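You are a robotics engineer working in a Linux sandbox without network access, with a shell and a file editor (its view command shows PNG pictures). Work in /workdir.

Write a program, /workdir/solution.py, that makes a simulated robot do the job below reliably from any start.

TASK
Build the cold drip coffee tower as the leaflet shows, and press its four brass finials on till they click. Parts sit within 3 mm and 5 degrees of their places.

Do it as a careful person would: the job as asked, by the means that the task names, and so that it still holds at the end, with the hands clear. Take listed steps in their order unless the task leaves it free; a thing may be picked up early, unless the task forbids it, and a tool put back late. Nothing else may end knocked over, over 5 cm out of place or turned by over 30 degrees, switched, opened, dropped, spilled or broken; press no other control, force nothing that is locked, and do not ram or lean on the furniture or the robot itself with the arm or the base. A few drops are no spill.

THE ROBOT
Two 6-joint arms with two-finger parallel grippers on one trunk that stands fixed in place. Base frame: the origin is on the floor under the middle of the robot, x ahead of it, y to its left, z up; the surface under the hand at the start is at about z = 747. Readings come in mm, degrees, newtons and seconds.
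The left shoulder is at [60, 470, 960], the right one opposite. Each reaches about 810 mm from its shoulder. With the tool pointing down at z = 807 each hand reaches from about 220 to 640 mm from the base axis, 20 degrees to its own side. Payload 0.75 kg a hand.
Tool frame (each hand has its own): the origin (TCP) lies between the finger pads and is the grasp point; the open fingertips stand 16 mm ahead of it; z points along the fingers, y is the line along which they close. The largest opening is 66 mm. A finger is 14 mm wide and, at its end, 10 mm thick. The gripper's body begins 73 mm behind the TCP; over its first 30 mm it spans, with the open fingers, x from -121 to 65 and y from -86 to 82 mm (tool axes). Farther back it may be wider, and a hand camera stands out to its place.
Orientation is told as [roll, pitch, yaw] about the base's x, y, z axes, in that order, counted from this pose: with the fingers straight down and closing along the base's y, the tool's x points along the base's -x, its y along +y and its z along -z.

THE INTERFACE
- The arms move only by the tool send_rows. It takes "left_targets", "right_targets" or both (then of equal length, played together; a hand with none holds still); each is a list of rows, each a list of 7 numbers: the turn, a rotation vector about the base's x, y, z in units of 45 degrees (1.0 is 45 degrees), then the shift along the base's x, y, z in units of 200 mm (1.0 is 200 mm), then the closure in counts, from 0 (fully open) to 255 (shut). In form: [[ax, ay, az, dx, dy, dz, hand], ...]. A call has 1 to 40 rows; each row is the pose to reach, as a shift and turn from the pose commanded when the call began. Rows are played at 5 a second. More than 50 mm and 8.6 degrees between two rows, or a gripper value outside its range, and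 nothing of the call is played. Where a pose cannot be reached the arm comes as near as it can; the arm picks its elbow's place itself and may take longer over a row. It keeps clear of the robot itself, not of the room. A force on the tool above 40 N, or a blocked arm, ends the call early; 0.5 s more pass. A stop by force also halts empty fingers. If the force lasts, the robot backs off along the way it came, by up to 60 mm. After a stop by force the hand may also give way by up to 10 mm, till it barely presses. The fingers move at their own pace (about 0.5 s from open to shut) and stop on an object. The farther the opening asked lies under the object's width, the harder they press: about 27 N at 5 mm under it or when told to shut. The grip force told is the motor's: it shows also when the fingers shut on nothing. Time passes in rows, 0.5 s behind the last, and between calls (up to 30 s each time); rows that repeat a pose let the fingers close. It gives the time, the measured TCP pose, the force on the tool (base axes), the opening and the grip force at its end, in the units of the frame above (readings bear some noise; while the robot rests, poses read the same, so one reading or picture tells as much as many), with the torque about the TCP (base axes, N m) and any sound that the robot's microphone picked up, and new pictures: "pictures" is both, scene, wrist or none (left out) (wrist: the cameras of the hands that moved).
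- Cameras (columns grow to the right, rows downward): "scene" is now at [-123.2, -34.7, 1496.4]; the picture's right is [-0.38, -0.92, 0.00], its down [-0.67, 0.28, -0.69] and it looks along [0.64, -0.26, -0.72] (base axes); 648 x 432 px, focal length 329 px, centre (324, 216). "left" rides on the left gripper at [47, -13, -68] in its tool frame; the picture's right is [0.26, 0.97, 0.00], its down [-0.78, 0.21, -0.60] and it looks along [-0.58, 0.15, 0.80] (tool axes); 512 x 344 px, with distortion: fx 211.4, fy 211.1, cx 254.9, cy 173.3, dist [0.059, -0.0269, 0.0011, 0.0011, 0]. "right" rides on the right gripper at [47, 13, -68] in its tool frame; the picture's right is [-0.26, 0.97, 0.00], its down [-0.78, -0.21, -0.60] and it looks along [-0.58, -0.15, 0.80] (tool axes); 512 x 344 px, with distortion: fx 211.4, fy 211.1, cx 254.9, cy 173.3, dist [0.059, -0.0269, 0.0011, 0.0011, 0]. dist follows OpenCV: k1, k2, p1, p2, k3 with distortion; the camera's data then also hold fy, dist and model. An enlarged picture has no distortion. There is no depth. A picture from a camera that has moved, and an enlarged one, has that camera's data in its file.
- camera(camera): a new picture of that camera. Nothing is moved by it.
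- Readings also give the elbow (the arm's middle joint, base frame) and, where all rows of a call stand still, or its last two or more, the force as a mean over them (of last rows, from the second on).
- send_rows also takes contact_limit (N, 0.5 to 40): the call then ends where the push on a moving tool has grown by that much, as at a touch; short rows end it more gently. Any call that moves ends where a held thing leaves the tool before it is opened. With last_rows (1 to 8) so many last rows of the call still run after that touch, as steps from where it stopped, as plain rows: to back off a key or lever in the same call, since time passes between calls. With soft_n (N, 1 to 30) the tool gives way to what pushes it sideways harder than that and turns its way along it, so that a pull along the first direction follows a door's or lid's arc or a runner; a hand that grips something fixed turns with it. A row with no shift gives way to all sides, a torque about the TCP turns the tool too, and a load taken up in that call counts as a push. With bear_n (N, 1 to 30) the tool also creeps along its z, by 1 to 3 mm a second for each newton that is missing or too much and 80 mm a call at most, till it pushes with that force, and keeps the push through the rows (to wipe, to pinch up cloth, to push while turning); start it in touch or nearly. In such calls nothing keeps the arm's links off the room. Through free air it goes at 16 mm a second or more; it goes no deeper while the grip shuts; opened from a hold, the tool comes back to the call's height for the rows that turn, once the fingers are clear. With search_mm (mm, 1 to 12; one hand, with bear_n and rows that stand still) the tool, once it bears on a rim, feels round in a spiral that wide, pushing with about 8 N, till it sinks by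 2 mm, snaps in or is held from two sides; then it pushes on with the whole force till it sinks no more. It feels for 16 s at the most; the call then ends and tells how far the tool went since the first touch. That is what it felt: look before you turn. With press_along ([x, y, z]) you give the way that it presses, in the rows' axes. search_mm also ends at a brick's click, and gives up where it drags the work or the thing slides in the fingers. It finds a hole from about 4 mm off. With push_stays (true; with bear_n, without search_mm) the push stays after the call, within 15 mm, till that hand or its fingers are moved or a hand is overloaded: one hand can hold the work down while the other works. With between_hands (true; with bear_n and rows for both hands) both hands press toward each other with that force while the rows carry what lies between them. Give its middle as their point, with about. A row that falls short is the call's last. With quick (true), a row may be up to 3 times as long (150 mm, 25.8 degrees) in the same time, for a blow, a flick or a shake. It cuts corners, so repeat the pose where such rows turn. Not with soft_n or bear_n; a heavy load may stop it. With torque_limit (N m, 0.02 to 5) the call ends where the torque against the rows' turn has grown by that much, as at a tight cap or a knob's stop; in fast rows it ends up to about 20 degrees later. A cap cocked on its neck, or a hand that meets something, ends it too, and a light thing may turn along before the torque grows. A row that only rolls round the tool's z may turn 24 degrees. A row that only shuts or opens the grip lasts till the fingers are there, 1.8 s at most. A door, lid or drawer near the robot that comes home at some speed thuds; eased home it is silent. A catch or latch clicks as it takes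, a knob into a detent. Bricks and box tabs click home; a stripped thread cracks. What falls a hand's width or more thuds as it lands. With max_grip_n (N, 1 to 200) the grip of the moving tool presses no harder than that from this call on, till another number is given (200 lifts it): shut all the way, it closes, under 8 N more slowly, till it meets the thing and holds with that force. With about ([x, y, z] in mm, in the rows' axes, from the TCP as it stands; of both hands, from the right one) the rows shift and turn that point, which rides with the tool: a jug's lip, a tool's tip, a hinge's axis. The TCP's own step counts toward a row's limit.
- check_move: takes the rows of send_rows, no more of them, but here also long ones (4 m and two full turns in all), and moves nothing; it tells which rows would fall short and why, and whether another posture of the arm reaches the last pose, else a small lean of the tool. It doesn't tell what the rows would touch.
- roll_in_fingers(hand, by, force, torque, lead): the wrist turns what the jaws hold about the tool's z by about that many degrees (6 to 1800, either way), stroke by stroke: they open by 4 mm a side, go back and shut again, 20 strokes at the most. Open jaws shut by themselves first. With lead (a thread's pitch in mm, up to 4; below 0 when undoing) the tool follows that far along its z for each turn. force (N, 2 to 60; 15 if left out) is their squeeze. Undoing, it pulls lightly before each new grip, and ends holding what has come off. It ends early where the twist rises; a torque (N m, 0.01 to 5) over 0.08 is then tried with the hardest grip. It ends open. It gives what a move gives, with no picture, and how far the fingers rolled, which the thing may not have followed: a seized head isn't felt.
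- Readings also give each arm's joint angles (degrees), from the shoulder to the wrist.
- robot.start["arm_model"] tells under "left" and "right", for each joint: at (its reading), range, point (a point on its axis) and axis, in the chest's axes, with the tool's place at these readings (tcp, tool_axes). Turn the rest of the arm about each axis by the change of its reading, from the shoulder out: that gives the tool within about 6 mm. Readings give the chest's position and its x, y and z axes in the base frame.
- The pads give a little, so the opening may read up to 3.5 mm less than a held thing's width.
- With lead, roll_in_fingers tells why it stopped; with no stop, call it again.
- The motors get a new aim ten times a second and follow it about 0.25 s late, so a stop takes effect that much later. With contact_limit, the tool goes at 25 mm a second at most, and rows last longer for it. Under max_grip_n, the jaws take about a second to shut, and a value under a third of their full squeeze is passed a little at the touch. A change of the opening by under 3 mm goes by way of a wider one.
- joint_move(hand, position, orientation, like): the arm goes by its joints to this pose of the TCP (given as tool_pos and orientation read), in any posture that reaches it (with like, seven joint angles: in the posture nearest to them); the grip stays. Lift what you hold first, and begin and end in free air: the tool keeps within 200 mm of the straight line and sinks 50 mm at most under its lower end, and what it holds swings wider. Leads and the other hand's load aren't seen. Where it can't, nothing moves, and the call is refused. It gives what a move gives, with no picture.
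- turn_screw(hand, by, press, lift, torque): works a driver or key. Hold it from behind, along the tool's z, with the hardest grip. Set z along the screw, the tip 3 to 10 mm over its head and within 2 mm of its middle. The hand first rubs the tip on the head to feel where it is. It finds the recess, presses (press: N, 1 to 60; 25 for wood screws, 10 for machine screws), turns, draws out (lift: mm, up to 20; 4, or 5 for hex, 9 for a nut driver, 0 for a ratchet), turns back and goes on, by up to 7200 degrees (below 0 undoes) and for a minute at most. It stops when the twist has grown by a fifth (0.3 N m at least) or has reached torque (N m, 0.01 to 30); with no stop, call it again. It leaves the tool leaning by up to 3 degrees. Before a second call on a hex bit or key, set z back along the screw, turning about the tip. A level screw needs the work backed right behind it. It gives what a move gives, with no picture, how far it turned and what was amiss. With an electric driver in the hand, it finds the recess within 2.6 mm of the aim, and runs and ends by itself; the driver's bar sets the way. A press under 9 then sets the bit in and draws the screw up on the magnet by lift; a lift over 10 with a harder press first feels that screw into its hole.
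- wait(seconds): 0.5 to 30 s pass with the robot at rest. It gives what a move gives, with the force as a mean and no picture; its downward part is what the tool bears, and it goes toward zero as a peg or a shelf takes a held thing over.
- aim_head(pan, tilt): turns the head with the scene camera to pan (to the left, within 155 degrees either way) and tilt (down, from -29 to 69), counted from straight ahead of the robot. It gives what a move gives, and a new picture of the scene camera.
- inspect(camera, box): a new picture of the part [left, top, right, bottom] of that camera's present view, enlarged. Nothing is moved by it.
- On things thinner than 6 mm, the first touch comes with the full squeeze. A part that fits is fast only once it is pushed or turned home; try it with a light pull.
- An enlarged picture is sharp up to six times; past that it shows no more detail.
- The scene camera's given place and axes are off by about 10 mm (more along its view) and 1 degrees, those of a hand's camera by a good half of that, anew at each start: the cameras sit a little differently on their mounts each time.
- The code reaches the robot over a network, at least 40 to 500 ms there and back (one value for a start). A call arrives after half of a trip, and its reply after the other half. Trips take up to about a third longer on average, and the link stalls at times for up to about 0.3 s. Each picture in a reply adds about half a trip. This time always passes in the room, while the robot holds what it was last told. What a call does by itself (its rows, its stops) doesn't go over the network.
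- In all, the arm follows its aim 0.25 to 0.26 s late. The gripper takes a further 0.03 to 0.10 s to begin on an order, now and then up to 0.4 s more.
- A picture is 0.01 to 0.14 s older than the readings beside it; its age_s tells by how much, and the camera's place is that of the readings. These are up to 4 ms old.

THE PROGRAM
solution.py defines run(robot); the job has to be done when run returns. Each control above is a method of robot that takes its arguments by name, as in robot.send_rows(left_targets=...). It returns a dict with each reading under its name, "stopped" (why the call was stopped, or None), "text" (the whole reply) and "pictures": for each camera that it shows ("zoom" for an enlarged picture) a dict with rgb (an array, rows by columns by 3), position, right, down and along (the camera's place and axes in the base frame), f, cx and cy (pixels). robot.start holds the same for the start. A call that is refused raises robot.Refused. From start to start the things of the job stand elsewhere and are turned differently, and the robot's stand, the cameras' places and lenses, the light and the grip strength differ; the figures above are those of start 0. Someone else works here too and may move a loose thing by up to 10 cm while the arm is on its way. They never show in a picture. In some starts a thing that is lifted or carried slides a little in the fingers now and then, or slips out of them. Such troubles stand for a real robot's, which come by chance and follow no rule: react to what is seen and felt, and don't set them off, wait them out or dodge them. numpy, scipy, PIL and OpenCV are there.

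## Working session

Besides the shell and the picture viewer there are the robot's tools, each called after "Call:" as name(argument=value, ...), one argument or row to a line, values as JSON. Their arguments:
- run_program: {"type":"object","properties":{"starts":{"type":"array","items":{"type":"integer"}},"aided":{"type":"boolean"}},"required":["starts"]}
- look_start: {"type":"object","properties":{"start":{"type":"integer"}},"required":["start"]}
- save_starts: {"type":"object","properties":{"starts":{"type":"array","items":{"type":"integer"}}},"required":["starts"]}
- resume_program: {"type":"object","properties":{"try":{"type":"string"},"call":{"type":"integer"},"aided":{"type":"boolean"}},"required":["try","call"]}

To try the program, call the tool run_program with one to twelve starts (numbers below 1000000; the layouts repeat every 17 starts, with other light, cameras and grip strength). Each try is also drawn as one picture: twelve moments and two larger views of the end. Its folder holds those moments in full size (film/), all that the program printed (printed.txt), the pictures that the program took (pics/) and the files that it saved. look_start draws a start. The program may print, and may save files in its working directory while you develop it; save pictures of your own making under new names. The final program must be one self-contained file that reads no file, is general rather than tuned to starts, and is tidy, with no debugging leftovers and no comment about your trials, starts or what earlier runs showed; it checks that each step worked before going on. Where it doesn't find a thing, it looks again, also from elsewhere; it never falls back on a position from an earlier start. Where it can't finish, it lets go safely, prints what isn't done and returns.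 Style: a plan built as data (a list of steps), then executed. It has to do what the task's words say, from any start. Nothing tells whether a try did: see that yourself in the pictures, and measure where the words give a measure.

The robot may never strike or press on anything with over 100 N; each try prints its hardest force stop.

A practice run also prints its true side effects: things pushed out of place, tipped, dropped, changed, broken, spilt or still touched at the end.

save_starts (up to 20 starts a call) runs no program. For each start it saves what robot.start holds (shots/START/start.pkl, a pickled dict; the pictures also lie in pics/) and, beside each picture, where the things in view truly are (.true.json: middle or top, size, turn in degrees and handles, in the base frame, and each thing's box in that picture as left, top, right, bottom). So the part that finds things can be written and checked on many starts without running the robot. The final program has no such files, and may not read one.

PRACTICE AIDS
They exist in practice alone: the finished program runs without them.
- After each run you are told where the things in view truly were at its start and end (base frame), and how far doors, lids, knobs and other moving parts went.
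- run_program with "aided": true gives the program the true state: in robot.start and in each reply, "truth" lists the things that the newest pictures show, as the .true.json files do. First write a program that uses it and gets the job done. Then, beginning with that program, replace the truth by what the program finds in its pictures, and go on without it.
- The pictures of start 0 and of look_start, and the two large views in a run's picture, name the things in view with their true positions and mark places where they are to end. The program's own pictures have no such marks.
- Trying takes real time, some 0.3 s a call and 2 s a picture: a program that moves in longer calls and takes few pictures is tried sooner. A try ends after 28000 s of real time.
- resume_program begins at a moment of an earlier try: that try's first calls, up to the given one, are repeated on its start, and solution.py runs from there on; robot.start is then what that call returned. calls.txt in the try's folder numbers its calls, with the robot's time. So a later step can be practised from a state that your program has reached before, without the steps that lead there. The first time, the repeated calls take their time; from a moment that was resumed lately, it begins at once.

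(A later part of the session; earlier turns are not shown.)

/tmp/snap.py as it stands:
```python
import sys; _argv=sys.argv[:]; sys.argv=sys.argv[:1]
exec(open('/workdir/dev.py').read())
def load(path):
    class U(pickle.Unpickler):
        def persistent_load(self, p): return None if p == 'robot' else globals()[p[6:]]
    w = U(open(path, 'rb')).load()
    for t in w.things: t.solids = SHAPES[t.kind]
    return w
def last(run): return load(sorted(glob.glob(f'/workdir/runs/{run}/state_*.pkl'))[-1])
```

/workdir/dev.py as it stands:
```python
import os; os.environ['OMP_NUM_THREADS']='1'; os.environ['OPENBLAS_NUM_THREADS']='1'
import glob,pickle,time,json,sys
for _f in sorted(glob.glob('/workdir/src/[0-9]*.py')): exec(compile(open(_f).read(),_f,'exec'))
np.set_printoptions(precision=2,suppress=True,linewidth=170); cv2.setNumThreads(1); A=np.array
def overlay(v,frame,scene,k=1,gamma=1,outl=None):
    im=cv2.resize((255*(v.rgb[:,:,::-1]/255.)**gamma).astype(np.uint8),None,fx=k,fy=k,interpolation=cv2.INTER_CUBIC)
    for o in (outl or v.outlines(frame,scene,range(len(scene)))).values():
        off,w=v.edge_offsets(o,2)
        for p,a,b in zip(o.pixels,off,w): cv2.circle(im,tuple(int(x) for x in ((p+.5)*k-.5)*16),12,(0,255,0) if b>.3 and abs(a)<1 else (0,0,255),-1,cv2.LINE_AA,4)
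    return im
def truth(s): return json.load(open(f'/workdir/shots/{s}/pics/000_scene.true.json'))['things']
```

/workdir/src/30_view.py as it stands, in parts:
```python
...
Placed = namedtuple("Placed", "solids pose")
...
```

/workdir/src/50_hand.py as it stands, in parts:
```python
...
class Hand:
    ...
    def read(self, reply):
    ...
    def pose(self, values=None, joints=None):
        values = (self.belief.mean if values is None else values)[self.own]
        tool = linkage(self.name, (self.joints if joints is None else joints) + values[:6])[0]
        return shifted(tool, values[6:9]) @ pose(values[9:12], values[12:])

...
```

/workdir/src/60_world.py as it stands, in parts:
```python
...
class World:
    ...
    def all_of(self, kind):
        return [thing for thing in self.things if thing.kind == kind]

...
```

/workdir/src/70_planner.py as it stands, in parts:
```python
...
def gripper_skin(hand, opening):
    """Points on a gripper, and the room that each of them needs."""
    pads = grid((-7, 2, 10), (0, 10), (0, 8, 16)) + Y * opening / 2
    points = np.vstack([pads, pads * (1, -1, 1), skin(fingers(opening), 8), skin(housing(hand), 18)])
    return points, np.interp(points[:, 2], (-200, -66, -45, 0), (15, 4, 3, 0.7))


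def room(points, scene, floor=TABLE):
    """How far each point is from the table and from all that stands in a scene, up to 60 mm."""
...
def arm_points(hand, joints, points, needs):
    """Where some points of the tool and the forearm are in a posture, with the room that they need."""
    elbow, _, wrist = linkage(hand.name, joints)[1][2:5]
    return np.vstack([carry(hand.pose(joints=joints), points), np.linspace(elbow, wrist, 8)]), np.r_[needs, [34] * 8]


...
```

View /workdir/pics/ov.jpg

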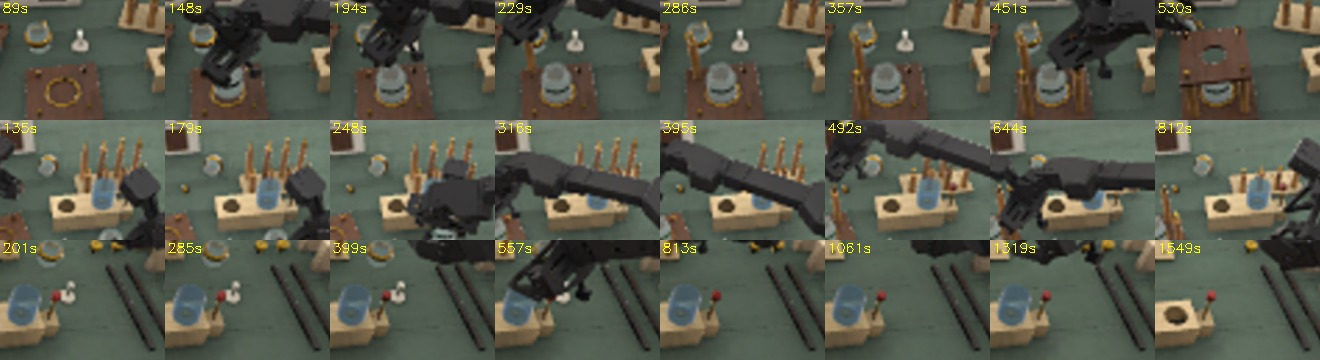

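```bash
cd /workdir; grep -A4 -B3 ">> pick chamber" runs/026_start127/log.txt | cut -c1-140 | head -9;  grep -A4 -B3 -m1 ">> pick chamber" runs/026_start152/log.txt | cut -c1-140; cat > /tmp/q.py <<'E'
exec(open('/tmp/snap.py').read())
for run,n0,n1 in (('026_start148',243,282),('026_start127',330,355),('026_start152',215,278)):
    D=pickle.load(open(f'/workdir/runs/{run}/moves.pkl','rb'))
    w=load([f for f in sorted(glob.glob(f'/workdir/runs/{run}/state_*.pkl')) if int(f[-8:-4])<n1][-1]); ch=w.all_of('chamber')[0]; res=[]
    for d in D:
        if d['n']<=n1 and d['path'] is not None:
            h=w.hands[d['hand']]; g=min(room(arm_points(h,q,*gripper_skin(h.name,60))[0],[Placed(ch.solids,ch.pose())],0).min() for q in d['path'])
            if g<55: res.append((d['n'],d['hand'],round(g)))
    print(run,ch.pose()[:3,3],res)
E
python3 /tmp/q.py
```

```text
>> bring coffee chamber (cpu 321)
#352 t889 send l x16 p[230.1 284.2 986.8] F[ 4.3 -6.5  3.4] g58.2 0.1  
#353 t892 send l x3 p[230.  284.4 986.6] F[ 0.  -1.   0.2] g66.0 0.0  
>> pick chamber right tilt 41 h 60 jaw 60 cost 2.6 at [637.9 -58.3 747.2] (cpu 322)
#354 t893 send r x3 p[ 265.9 -175.4 1013.4] F[ 0.8 -1.   0.1] g59.8 0.1  
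#355 t898 send r x19 p[637.8 -60.3 858.7] F[-12.5  -6.9   1.3] g59.8 0.0  
  [356] right f211: chamb 0.02/0.0/0.0 finia 0.26/0.0/0.0
  [357] right f211: chamb 0.01/0.0/0.0
>> bring coffee chamber (cpu 161)
#275 t573 send l x16 p[324.7 210.9 990.8] F[ 6.2 -7.   0.5] g58.5 0.0  
#276 t575 send l x3 p[324.9 211.4 990.7] F[ 7.1 -5.6 -0.3] g66.1 0.0  
>> pick chamber right tilt 35 h 60 jaw 60 cost 3.1 at [ 561.  -371.1  747. ] (cpu 161)
#277 t576 send r x3 p[ 318.4 -219.2 1003.4] F[-0.9  1.6 -0.9] g60.4 0.0  
#278 t581 send r x19 p[ 559.7 -368.7  868.8] F[-10.7  -5.1   0.8] g60.4 0.1  
  [279] right f211: chamb 0.01/0.0/0.0
  [280] right f211: chamb 0.01/0.0/0.0
026_start148 [559.06  57.77 747.25] [(107, 'right', 49), (108, 'right', 47), (109, 'right', 49), (113, 'right', 45), (114, 'right', 44), (115, 'right', 45), (116, 'right', 45), (117, 'right', 45), (118, 'right', 33), (119, 'right', 33), (120, 'right', 32), (126, 'right', 37), (282, 'left', 26)]
026_start127 [637.9  -58.28 747.24] [(39, 'left', 21), (41, 'left', 22), (42, 'left', 23), (43, 'left', 23), (44, 'left', 23), (45, 'left', 23), (47, 'left', 23), (49, 'left', 29), (50, 'left', 29), (53, 'left', 22), (113, 'right', 44), (115, 'right', 43), (118, 'right', 45), (355, 'right', 26)]
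026_start152 [ 560.96 -371.09  746.99] [(122, 'right', 52), (123, 'right', 52), (278, 'right', 26)]
```

```bash
cd /workdir; cat build.sh; wc -l src/*; ls runs | tail -30
```

```text
#!/bin/bash
# build.sh [extra files]: dev build; build.sh final: clean build
cd /workdir
if [ "$1" = final ]; then cat src/[0-9]*.py > solution.py; else cat src/[0-9]*.py dbg.py "$@" > solution.py; fi
python3 -m py_compile solution.py && wc -l solution.py
   80 src/10_maths.py
  197 src/20_shapes.py
  135 src/30_view.py
   51 src/35_arm.py
  146 src/40_belief.py
   84 src/45_find.py
  184 src/50_hand.py
  128 src/60_world.py
   65 src/65_survey.py
  194 src/70_planner.py
  143 src/75_looking.py
  262 src/80_steps.py
  127 src/90_plan.py
 1796 total
022_start107
022_start108
022_start109
023_start110
023_start111
023_start112
023_start113
023_start114
023_start115
023_start116
023_start117
023_start118
023_start119
023_start121
023_start142
024_start113
025_start113
025_start114
026_start126
026_start127
026_start128
026_start129
026_start130
026_start131
026_start132
026_start133
026_start134
026_start135
026_start148
026_start152
```

```bash
cd /workdir; cat src/10_maths.py src/20_shapes.py src/30_view.py src/35_arm.py
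```

```text
"""Builds the cold drip coffee tower with two soft arms, guided by the head and hand cameras.

Lengths are in mm and angles in degrees. Poses are 4 x 4 matrices.
"""
import contextlib
import copy
import functools
import itertools
from collections import namedtuple

import cv2
import numpy as np
from scipy.spatial import ConvexHull
from scipy.spatial.distance import cdist
from scipy.spatial.transform import Rotation

TABLE = 747.0
HANDS = ("left", "right")
X, Y, Z = np.eye(3)


# ---------------------------------------------------------------- poses

def rotation(vector):
    return cv2.Rodrigues(np.radians(np.asarray(vector, float)))[0]


def turn_of(matrix):
    return np.degrees(Rotation.from_matrix(matrix[:3, :3]).as_rotvec())


def pose(position=(0, 0, 0), turn=(0, 0, 0)):
    """The pose at a position, turned by a rotation vector or a matrix."""
    result = np.eye(4)
    result[:3, :3] = turn if np.ndim(turn) == 2 else rotation(turn)
    result[:3, 3] = position
    return result


def inverse(frame):
    return pose(-frame[:3, 3] @ frame[:3, :3], frame[:3, :3].T)


def carry(frame, points):
    return np.asarray(points, float) @ frame[:3, :3].T + frame[:3, 3]


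def shifted(frame, shift):
    return pose(frame[:3, 3] + shift, frame[:3, :3])


def difference(goal, frame):
    """Shift and rotation vector, in outer axes, that take a frame to a goal."""
    return np.r_[goal[:3, 3] - frame[:3, 3], turn_of(goal[:3, :3] @ frame[:3, :3].T)]


def moved(frame, step):
    return pose(frame[:3, 3] + step[:3], rotation(step[3:]) @ frame[:3, :3])


def length(vectors):
    return np.linalg.norm(vectors, axis=-1)


def unit(vectors):
    return vectors / np.maximum(length(vectors), 1e-9)[..., None]


def bearing(vector):
    return np.degrees(np.arctan2(vector[1], vector[0]))


def lean_of(frame):
    return np.degrees(np.arccos(np.clip(frame[2, 2], -1, 1)))


def grid(*axes):
    return np.stack(np.meshgrid(*axes, indexing="ij"), -1).reshape(-1, len(axes))


# ---------------------------------------------------------------- shapes

# The colour of each material, facing up and facing sideways, counted from the table's colour:
# brightness, red over green and green over blue, all logarithmic.
COLOURS = {
    "unknown": [(0.1, 0.12, -0.03), (0.1, 0.12, -0.03)],
    "table": [(0.0, 0.0, 0.0), (0.0, 0.0, 0.0)],
    "walnut": [(-0.08, 0.41, 0.07), (-0.75, 0.36, 0.12)],
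    "beech": [(0.10, 0.38, 0.23), (-0.26, 0.43, 0.33)],
    "pine": [(0.45, 0.25, 0.13), (0.0, 0.25, 0.14)],
    "brass": [(0.19, 0.34, 0.58), (-0.40, 0.41, 0.65)],
    "glass": [(0.30, 0.06, -0.05), (0.32, 0.05, -0.06)],
    "band": [(-0.45, -0.33, 0.19), (-0.47, -0.33, 0.19)],
    "blue": [(0.10, -0.05, -0.17), (0.15, -0.05, -0.16)],
    "white": [(0.66, 0.16, -0.04), (0.30, 0.15, -0.03)],
    "red": [(-0.15, 0.82, -0.04), (-0.75, 0.90, 0.07)],
    "black": [(-0.75, 0.15, -0.06), (-0.90, 0.15, -0.06)],
}
MATERIALS = list(COLOURS)
PALETTE = np.array(list(COLOURS.values()))


class Turned:
    """A solid of revolution, from its outline as (radius, height) points with the solid on the left."""

    def __init__(self, material, *outline, at=(0, 0)):
        self.material = MATERIALS.index(material)
        self.at = np.array([*at, 0.0])
        self.outline = np.array(outline, float)
        self.r, self.z = self.outline[:-1].T
        self.dr, dz = np.diff(self.outline, axis=0).T
        self.dz = np.where(dz == 0, 0.01, dz)
        self.facing = -self.dr / np.hypot(self.dr, self.dz)
        self.radius, self.top = self.outline.max(0)
        self.bottom = self.outline[:, 1].min()
        self.corners = self.at + grid((-self.radius, self.radius), (-self.radius, self.radius), (self.bottom, self.top))

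    def hit(self, eye, rays):
        """How far each ray goes to the surface, and how much the surface faces up there."""
        eye = eye - self.at
        slope = self.dr / self.dz
        radius = self.r + slope * (eye[2] - self.z)
        growth = slope * rays[:, 2:]
        a = (rays[:, :2] ** 2).sum(1)[:, None] - growth ** 2
        b = (rays[:, :2] @ eye[:2])[:, None] - radius * growth
        square = b * b - a * (eye[:2] @ eye[:2] - radius ** 2)
        root = np.sqrt(np.maximum(square, 0))
        reach = (np.stack([-root, root]) - b) / np.where(a == 0, 1e-9, a)
        share = (eye[2] + reach * rays[:, 2:] - self.z) / self.dz
        reach = np.where((square > 0) & (share >= 0) & (share <= 1) & (reach > 0), reach, np.inf).min(0)
        return reach.min(1), self.facing[reach.argmin(1)]

    def distance(self, points):
        """Roughly how far points are outside the solid, taken as a stack of cylinders."""
        radius, height = length(points[:, :2] - self.at[:2])[:, None], points[:, 2:]
        gaps = np.maximum(radius - self.r - np.maximum(self.dr, 0), np.maximum(self.z - height, height - self.z - self.dz))
        return np.where(self.dz > 0.1, gaps, np.inf).min(1)

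    def edges(self, eye, step):
        """Points and directions along the rims, and along the outline as seen from the eye."""
        eye = eye - self.at
        facing = np.arctan2(eye[1], eye[0])
        for radius, height in self.outline[self.outline[:, 0] > 0]:
            angle = facing + np.linspace(0, 2 * np.pi, int(np.clip(6.3 * radius / step, 8, 48)), endpoint=False)
            out = np.stack([np.cos(angle), np.sin(angle), 0 * angle], 1)
            yield self.at + radius * out + height * Z, np.cross(Z, out)
        for r, z, dr, dz in zip(self.r, self.z, self.dr, self.dz):
            cosine = (r + dr / dz * (eye[2] - z)) / (length(eye[:2]) + 1e-9)
            if abs(cosine) < 1 and dz > 0.4 * step:
                for angle in facing + np.arccos(cosine) * np.array([1, -1]):
                    out = np.array([np.cos(angle), np.sin(angle), 0])
                    yield line(self.at + r * out + z * Z, self.at + (r + dr) * out + (z + dz) * Z, step)


class Hull:
    """A convex solid, from its corners; round holes (x, y, radius) may pass through it along z."""

    def __init__(self, material, corners, holes=(), lines=()):
        self.material = MATERIALS.index(material)
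        self.corners = np.array(corners, float)
        self.planes = np.unique(ConvexHull(self.corners).equations.round(6), axis=0)
        self.holes = holes
        self.lines = np.array(lines, float)

    def hit(self, eye, rays):
        rate = rays @ self.planes[:, :3].T
        reach = -(self.planes[:, :3] @ eye + self.planes[:, 3]) / np.where(rate == 0, 1e-9, rate)
        entries = np.where(rate < 0, reach, -np.inf)
        entry = np.maximum(entries.max(1), 0)
        solid = (entry > 0) & (entry < np.where(rate >= 0, reach, np.inf).min(1))
        for x, y, radius in self.holes:
            solid &= length(eye[:2] + entry[:, None] * rays[:, :2] - (x, y)) > radius
        return np.where(solid, entry, np.inf), self.planes[entries.argmax(1), 2]

    def distance(self, points):
        gaps = (points @ self.planes[:, :3].T + self.planes[:, 3]).max(1)
        for x, y, radius in self.holes:
            gaps = np.maximum(gaps, radius - length(points[:, :2] - (x, y)))
        return gaps

    def edges(self, eye, step):
        return [line(start, end, step) for start, end in self.lines]


def line(start, end, step):
    count = int(np.clip(length(end - start) / step, 1, 20))
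    share = (np.arange(count) + 0.7) / (count + 0.4)
    return start + share[:, None] * (end - start), np.tile(unit(end - start), (count, 1))


def block(material, xs, ys, zs, holes=(), plain=False):
    corners = grid(xs, ys, zs)
    lines = [(a, b) for a, b in itertools.combinations(corners, 2) if (a != b).sum() == 1 and not plain]
    return Hull(material, corners, holes, lines)


def board(material, half, bottom, top, bevel, holes=()):
    """A square board with a bevel round its top."""
    rings = [np.array([(x, y, z) for x, y in ((r, r), (-r, r), (-r, -r), (r, -r))])
             for r, z in ((half, bottom), (half, top - bevel), (half - bevel, top))]
    lines = [pair for ring in rings[:2] for pair in zip(ring, np.roll(ring, 1, 0))] + list(zip(*rings[:2]))
    return Hull(material, np.vstack(rings), holes, lines)


@functools.lru_cache(maxsize=64)
def fingers(opening):
    """Both fingers in the tool's frame; their sharpest edges are drawn."""
    solids = []
    for side in (-1, 1):
        tip_1, tip_2, tip_3, tip_4, low_1, low_2, bend_1, bend_2, *rear = (np.array([
            (8.6, 0.1, 16), (-1.4, 0.1, 16), (8.6, 1.2, 16), (-1.4, 1.2, 16), (-23, 6, -45), (-23, 20, -45),
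            (16.8, 4.1, -25), (16.8, 19.5, -25), (30, 6, -48), (30, 22, -48), (-25, 8, -73), (-25, 22, -73),
            (30, 8, -73), (30, 22, -73)]) + Y * opening / 2) * (1, side, 1)
        solids += [Hull("black", [tip_1, tip_2, tip_3, tip_4, low_1, low_2, bend_1, bend_2],
                        lines=[(tip_1, tip_2), (tip_2, low_1), (tip_3, bend_2), (tip_1, bend_1)]),
                   Hull("black", [low_1, low_2, bend_1, bend_2, *rear])]
    return solids


def housing(hand):
    """The gripper behind its fingers: the rail, the wrist, the camera in use and the bracket opposite."""
    aside = -13 if hand == "left" else 13
    return [block("black", *sides, plain=True) for sides in (
        ((-20, 20), (-86, 86), (-100, -73)), ((-35, 35), (-45, 45), (-215, -100)),
        ((30, 65), (aside - 12, aside + 12), (-95, -73)), ((-121, -20), (-25, 25), (-125, -73)))]


def pin(bottom, top, at=(0, 0)):
    return Turned("brass", (3.6, bottom), (3.6, top - 0.8), (2.9, top), (0, top), at=at)


def pillar(height, top):
    return [Turned("beech", (0, 0), (8.5, 0), (8.5, height - 8), (9.5, height - 8), (9.5, height), (0, height)),
            pin(height, top)]


PINS = [(48, 48), (-48, 48), (-48, -48), (48, -48)]
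BASE_TOP, LONG, SHORT, PLATE = 20.3, 106.0, 66.0, 10.0
SHAPES = {
    "base": [board("walnut", 75, 4, BASE_TOP, 2), block("black", (-73, 73), (-73, 73), (0, 4), plain=True),
             Turned("brass", (35, BASE_TOP), (35, 24.3), (31.3, 24.3), (31.3, BASE_TOP)),
             *[pin(BASE_TOP, 36.2, at) for at in PINS]],
    "plate": [block("walnut", (-63, 63), (-63, 63), (0, PLATE), [(0, 0, 22.7)] + [(*at, 4.8) for at in PINS]),
              Turned("walnut", (22.7, PLATE), (22.7, 0)),
              *[Turned("black", (4.8, PLATE), (4.8, 0), at=at) for at in PINS]],
    "long pillar": pillar(LONG, 132),
    "short pillar": pillar(SHORT, 85),
    "carafe": [Turned("glass", (0, 0), (29, 0), (29, 33)), Turned("band", (29.2, 33), (29.2, 42.3)),
               Turned("glass", (29, 42.3), (29, 48), (22, 56), (22, 65), (0, 65))],
    "chamber": [Turned("glass", (0, 0), (5, 0), (5, 12), (22, 18.8), (22, 44.5)),
                Turned("brass", (22, 44.5), (28, 44.5), (28, 55.9), (22, 55.9)),
                Turned("glass", (22, 55.9), (22, 74))],
    "filter": [Turned("white", (0, 0), (18, 0), (18, 4.7), (2.4, 4.7), (2.4, 33.3), (6.3, 33.3), (6.3, 47), (0, 47))],
    "jar": [Turned("blue", (21.6, 32), (29, 32), (29, 92), (0, 92)),
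            Turned("brass", (0, 0), (2.6, 0), (4.6, 20), (21.6, 20), (21.6, 32))],
    "lid": [Turned("walnut", (0, 0), (25, 0), (25, 7), (29, 7), (29, 13), (11, 13), (11, 26), (5, 26)),
            Turned("black", (5, 26), (3.5, 24), (3.5, 0))],
    "needle": [Turned("brass", (0, 0), (2.5, 0), (2.5, 94.5)),
               Turned("red", (0, 94.5), (8.5, 94.5), (8.5, 107.6), (0, 107.6))],
    "finial": [Turned("brass", (0, 0), (8.7, 0), (8.7, 10), (8.1, 14), (6.5, 17.3), (3.8, 19.9), (0, 20.9))],
    "rack": [block("pine", (-100, 100), (-45, 45), (0, 10))],
    "stand": [block("pine", (-131, 38), (-36, 36), (0, 60), [(-92, 0, 23), (0, 0, 23)]),
              *[Turned("beech", (23, 60), (23, 0), at=(x, 0)) for x in (-92, 0)],
              block("pine", (38, 80), (-18, 18), (0, 39), [(62, 0, 3)])],
    "rails": [block("pine", (low, low + 10), (-155, 155), (0, 14), plain=True) for low in (-40, 30)],
    "leaflet": [Hull("white", [(x, y, z) for x in (-212, 212) for y, z in ((0, 0), (135, 265), (150, 0))],
                     lines=[((-212, 0, 0), (212, 0, 0)), ((-212, 0, 0), (-212, 90, 177)), ((212, 0, 0), (212, 90, 177))])],
}

# The parts that are laid out on a holder, each with its place there.
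LAID_OUT = {
    "rails": [("plate", (0, -80, 14)), ("plate", (0, 80, 14))],
    "rack": [(kind, (x, y, 10)) for kind, y in (("long pillar", 26), ("short pillar", -26)) for x in (-75, -25, 25, 75)],
    "stand": [("jar", (0, 0, 26)), ("needle", (62, 0, 5))],
}


# ---------------------------------------------------------------- pictures

Outline = namedtuple("Outline", "points pixels normals contrast")
Placed = namedtuple("Placed", "solids pose")
CONTRAST_WEIGHTS = np.array([0.5, 1.0, 1.0])


def log_colours(rgb):
    logs = np.log(rgb + np.float32(12))
    return np.stack([logs.mean(-1), logs[..., 0] - logs[..., 1], logs[..., 1] - logs[..., 2]], -1)


def sample(image, pixels):
    flat = pixels.reshape(len(pixels), -1, 2).astype(np.float32)
    values = cv2.remap(image, flat, None, cv2.INTER_LINEAR, borderMode=cv2.BORDER_REPLICATE)
    return values.reshape(pixels.shape[:-1] + image.shape[2:])


def cast(scene, eye, rays):
    """Distance, owner and expected colour of what each ray meets first."""
    depth = np.where(rays[:, 2] < 0, (TABLE - eye[2]) / np.minimum(rays[:, 2], -1e-6), 1e6)
    ground = eye + depth[:, None] * rays
    on_table = (abs(ground[:, 0] - 520) < 270) & (abs(ground[:, 1]) < 700)
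    material, facing, owner = on_table.astype(int), np.ones(len(rays)), np.full(len(rays), -1)
    for number, (solids, frame) in enumerate(scene):
        local_eye, local_rays = carry(inverse(frame), eye), rays @ frame[:3, :3]
        for solid in solids:
            middle = solid.corners.mean(0)
            towards = middle - local_eye
            near = towards @ towards - (local_rays @ towards) ** 2 < length(solid.corners - middle).max() ** 2
            if near.any():
                reach, up = solid.hit(local_eye, local_rays[near])
                first = reach < depth[near]
                which = np.flatnonzero(near)[first]
                depth[which] = reach[first]
                facing[which] = up[first] * frame[2, 2] + 0.7 * np.sqrt(abs(1 - up[first] ** 2)) * length(frame[2, :2])
                material[which], owner[which] = solid.material, number
    facing = np.maximum(facing, 0)[:, None]
    return depth, owner, PALETTE[material, 0] * facing + PALETTE[material, 1] * (1 - facing)


class View:
    """A picture with its lens, and the pose (right, down, along) that the robot gave for it."""

    def __init__(self, camera, picture):
        self.camera = camera
        self.given = pose(picture["position"], Rotation.from_matrix(
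            np.transpose([picture["right"], picture["down"], picture["along"]])).as_matrix())
        self.focal = np.array([picture["f"], picture.get("fy", picture["f"])])
        self.centre = np.array([picture["cx"], picture["cy"]]) - 0.5
        self.distortion = picture.get("dist")
        self.rgb = cv2.GaussianBlur(picture["rgb"].astype(np.float32), (0, 0), 0.6)
        self.size = np.array(self.rgb.shape[1::-1])
        self.blurred = {}

    def project(self, frame, points):
        local = carry(inverse(frame), points)
        flat = local[..., :2] / np.maximum(local[..., 2:], 1e-3)
        if self.distortion is not None:
            k1, k2, p1, p2 = self.distortion[:4]
            x, y = flat[..., 0], flat[..., 1]
            square = np.minimum(x * x + y * y, 2.6)
            scale = 1 + k1 * square + k2 * square ** 2 + 2 * (p1 * np.clip(y, -2, 2) + p2 * np.clip(x, -2, 2))
            flat = np.stack([x * scale + p2 * square, y * scale + p1 * square], -1)
        return flat * self.focal + self.centre

    def shows(self, pixels, margin=3):
        return ((pixels > margin) & (pixels < self.size - 1 - margin)).all(-1)

    def colours(self, blur):
        if blur not in self.blurred:
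            self.blurred[blur] = cv2.GaussianBlur(log_colours(self.rgb), (0, 0), blur)
        return self.blurred[blur]

    def outlines(self, frame, scene, numbers, spacing=5.0):
        """For some things of a scene: the edges that should show, with the change of colour across each."""
        eye, parts = frame[:3, 3], []
        for number in numbers:
            solids, place = scene[number]
            step = spacing * length(place[:3, 3] - eye) / self.focal[0]
            for solid in solids:
                for points, directions in solid.edges(carry(inverse(place), eye), step):
                    parts.append((carry(place, points), directions @ place[:3, :3].T, np.full(len(points), number)))
        if not parts:
            return {}
        points, directions, owners = map(np.concatenate, zip(*parts))
        pixels = self.project(frame, points)
        inside = self.shows(pixels) & ((points - eye) @ frame[:3, 2] > 15)
        points, directions, owners, pixels = points[inside], directions[inside], owners[inside], pixels[inside]
        distance, rays = length(points - eye), unit(points - eye)
        across = unit(np.cross(rays, directions)) * 1.2 / self.focal[0]
        normals = unit(self.project(frame, points + 0.01 * directions) - pixels)[:, ::-1] * (1, -1)
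        aside = self.project(frame, eye + 100 * (rays + across)) - pixels
        normals *= np.sign((normals * aside).sum(1))[:, None]
        depth, owner, colour = (values.reshape(2, len(points), *values.shape[1:]) for values in
                                cast(scene, eye, unit(np.vstack([rays - across, rays + across]))))
        pixel = distance / self.focal[0]
        slack = np.where(owner == owners, 1.5 + 3 * pixel + np.sqrt(40 * pixel) * (owner[0] != owner[1]), 1 + 3 * pixel)
        contrast = colour[1] - colour[0]
        good = ((depth > distance - slack).all(0) & (owner == owners).any(0)
                & (length(contrast * CONTRAST_WEIGHTS) > 0.1))
        found = {number: good & (owners == number) for number in numbers}
        return {number: Outline(points[mine], pixels[mine], normals[mine], contrast[mine])
                for number, mine in found.items() if mine.sum() >= 5}

    def agreement(self, outline, pixels, blur):
        """From 0 to 1: how well the picture shows an outline at each of several placings (pixels) of it."""
        colours, aside = self.colours(blur), outline.normals * 1.5 * blur
        change = (sample(colours, pixels + aside) - sample(colours, pixels - aside)) * CONTRAST_WEIGHTS
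        return (likeness(change, outline.contrast * CONTRAST_WEIGHTS) * self.shows(pixels, 0)).mean(-1)

    def edge_offsets(self, outline, reach):
        """How far along its normal each edge of an outline truly lies, and how sure that is."""
        steps = np.arange(-reach - 2, reach + 2.1, 0.5)
        across = outline.pixels[:, None] + outline.normals[:, None] * steps[:, None]
        along = (outline.normals[:, ::-1] * (1, -1))[:, None]
        profile = sum(sample(self.rgb, across + k * along) for k in (-1, 0, 1)) / 3
        slope = length(profile[:, 4:-2] - profile[:, 2:-4])
        colours = log_colours(profile)
        change = (colours[:, 7:-1] - colours[:, 1:-7]) * CONTRAST_WEIGHTS
        peak = (slope[:, 1:-1] >= slope[:, 2:]) & (slope[:, 1:-1] > slope[:, :-2])
        merit = peak * np.maximum(likeness(change, (outline.contrast * CONTRAST_WEIGHTS)[:, None]), 0)
        steps = steps[4:-4]
        rows, best = np.arange(len(merit)), (merit * np.exp(-(steps / reach) ** 2)).argmax(1)
        before, at, after = (slope[rows, best + k] for k in range(3))
        fraction = np.clip((before - after) / np.minimum(before - 2 * at + after, -1e-6), -1, 1)
        return steps[best] + 0.25 * fraction, merit[rows, best]


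def likeness(change, expected):
    """Near 1 where a change of colour points the expected way and is at least half as large."""
    along = (change * expected).sum(-1) / length(expected)
    return np.clip(along / (0.5 * length(expected)), -0.3, 1) * np.abs(along) / (length(change) + 1e-6)


# ---------------------------------------------------------------- the arms' geometry

SHOULDERS = {"left": np.array([60.0, 470, 960]), "right": np.array([60.0, -470, 960])}
JOINT_AXES = np.array([Z, Y, Y, X, Y, X])
LINKS = np.array([(0, 0, 0), (59.55, 0, 300), (200, 0, 0), (100, 0, 0), (70, 0, 0), (129.7, 0, 0)])
JOINT_RANGE = np.array([(-167, 167), (-97, 69.5), (21, 171), (-75, 75), (-97, 118), (-170, 170)])
TOOL_DOWN = np.diag([-1.0, 1, -1])
FLANGE = rotation(-90 * Y) @ TOOL_DOWN
UPPER_ARM, FOREARM, WRIST_TO_TOOL = length(LINKS[1]), 300.0, 199.7
ELBOW_OFFSET = np.degrees(np.arctan2(LINKS[1, 0], LINKS[1, 2]))


def linkage(hand, joints):
    """The tool's pose, and each joint's place and axis."""
    turn, place, places, axes = np.eye(3), SHOULDERS[hand], [], []
    for axis, angle, link in zip(JOINT_AXES, joints - (0, 0, 90, 0, 0, 0), LINKS):
        turn = turn @ rotation(axis * angle)
        places.append(place)
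        axes.append(turn @ axis)
        place = place + turn @ link
    return pose(place, turn @ FLANGE), np.array(places), np.array(axes)


def jacobian(hand, joints):
    """The tool's shift and turn for each degree of each joint."""
    tool, places, axes = linkage(hand, joints)
    return np.hstack([np.radians(np.cross(axes, tool[:3, 3] - places)), axes]).T


def joints_for(hand, tool):
    """The elbow-up joint angles for a pose of the tool, or None if it is out of reach."""
    wrist = carry(tool, -WRIST_TO_TOOL * Z) - SHOULDERS[hand]
    span = length(wrist)
    if not 100 < span < UPPER_ARM + FOREARM:
        return None
    lift = np.degrees(np.arccos((UPPER_ARM ** 2 + span ** 2 - FOREARM ** 2) / (2 * UPPER_ARM * span)))
    bend = np.degrees(np.arccos((UPPER_ARM ** 2 + FOREARM ** 2 - span ** 2) / (2 * UPPER_ARM * FOREARM)))
    waist, elbow = bearing(wrist), 180 - bend + ELBOW_OFFSET
    shoulder = 90 - bearing((length(wrist[:2]), wrist[2])) - lift - ELBOW_OFFSET
    rest = (rotation(waist * Z) @ rotation((shoulder + elbow - 90) * Y)).T @ tool[:3, :3] @ FLANGE.T
    side = 1 if rest[2, 0] < 0 else -1
    return np.array([waist, shoulder, elbow, bearing(side * np.array([-rest[2, 0], rest[1, 0]])),
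                     side * np.degrees(np.arccos(np.clip(rest[0, 0], -1, 1))),
                     bearing(side * np.array([rest[0, 2], rest[0, 1]]))])


def attitude(heading, tilt):
    """The tool leaning out from straight down toward a heading, with its fingers closing level."""
    return rotation(heading * Z) @ rotation(-tilt * Y) @ TOOL_DOWN
```

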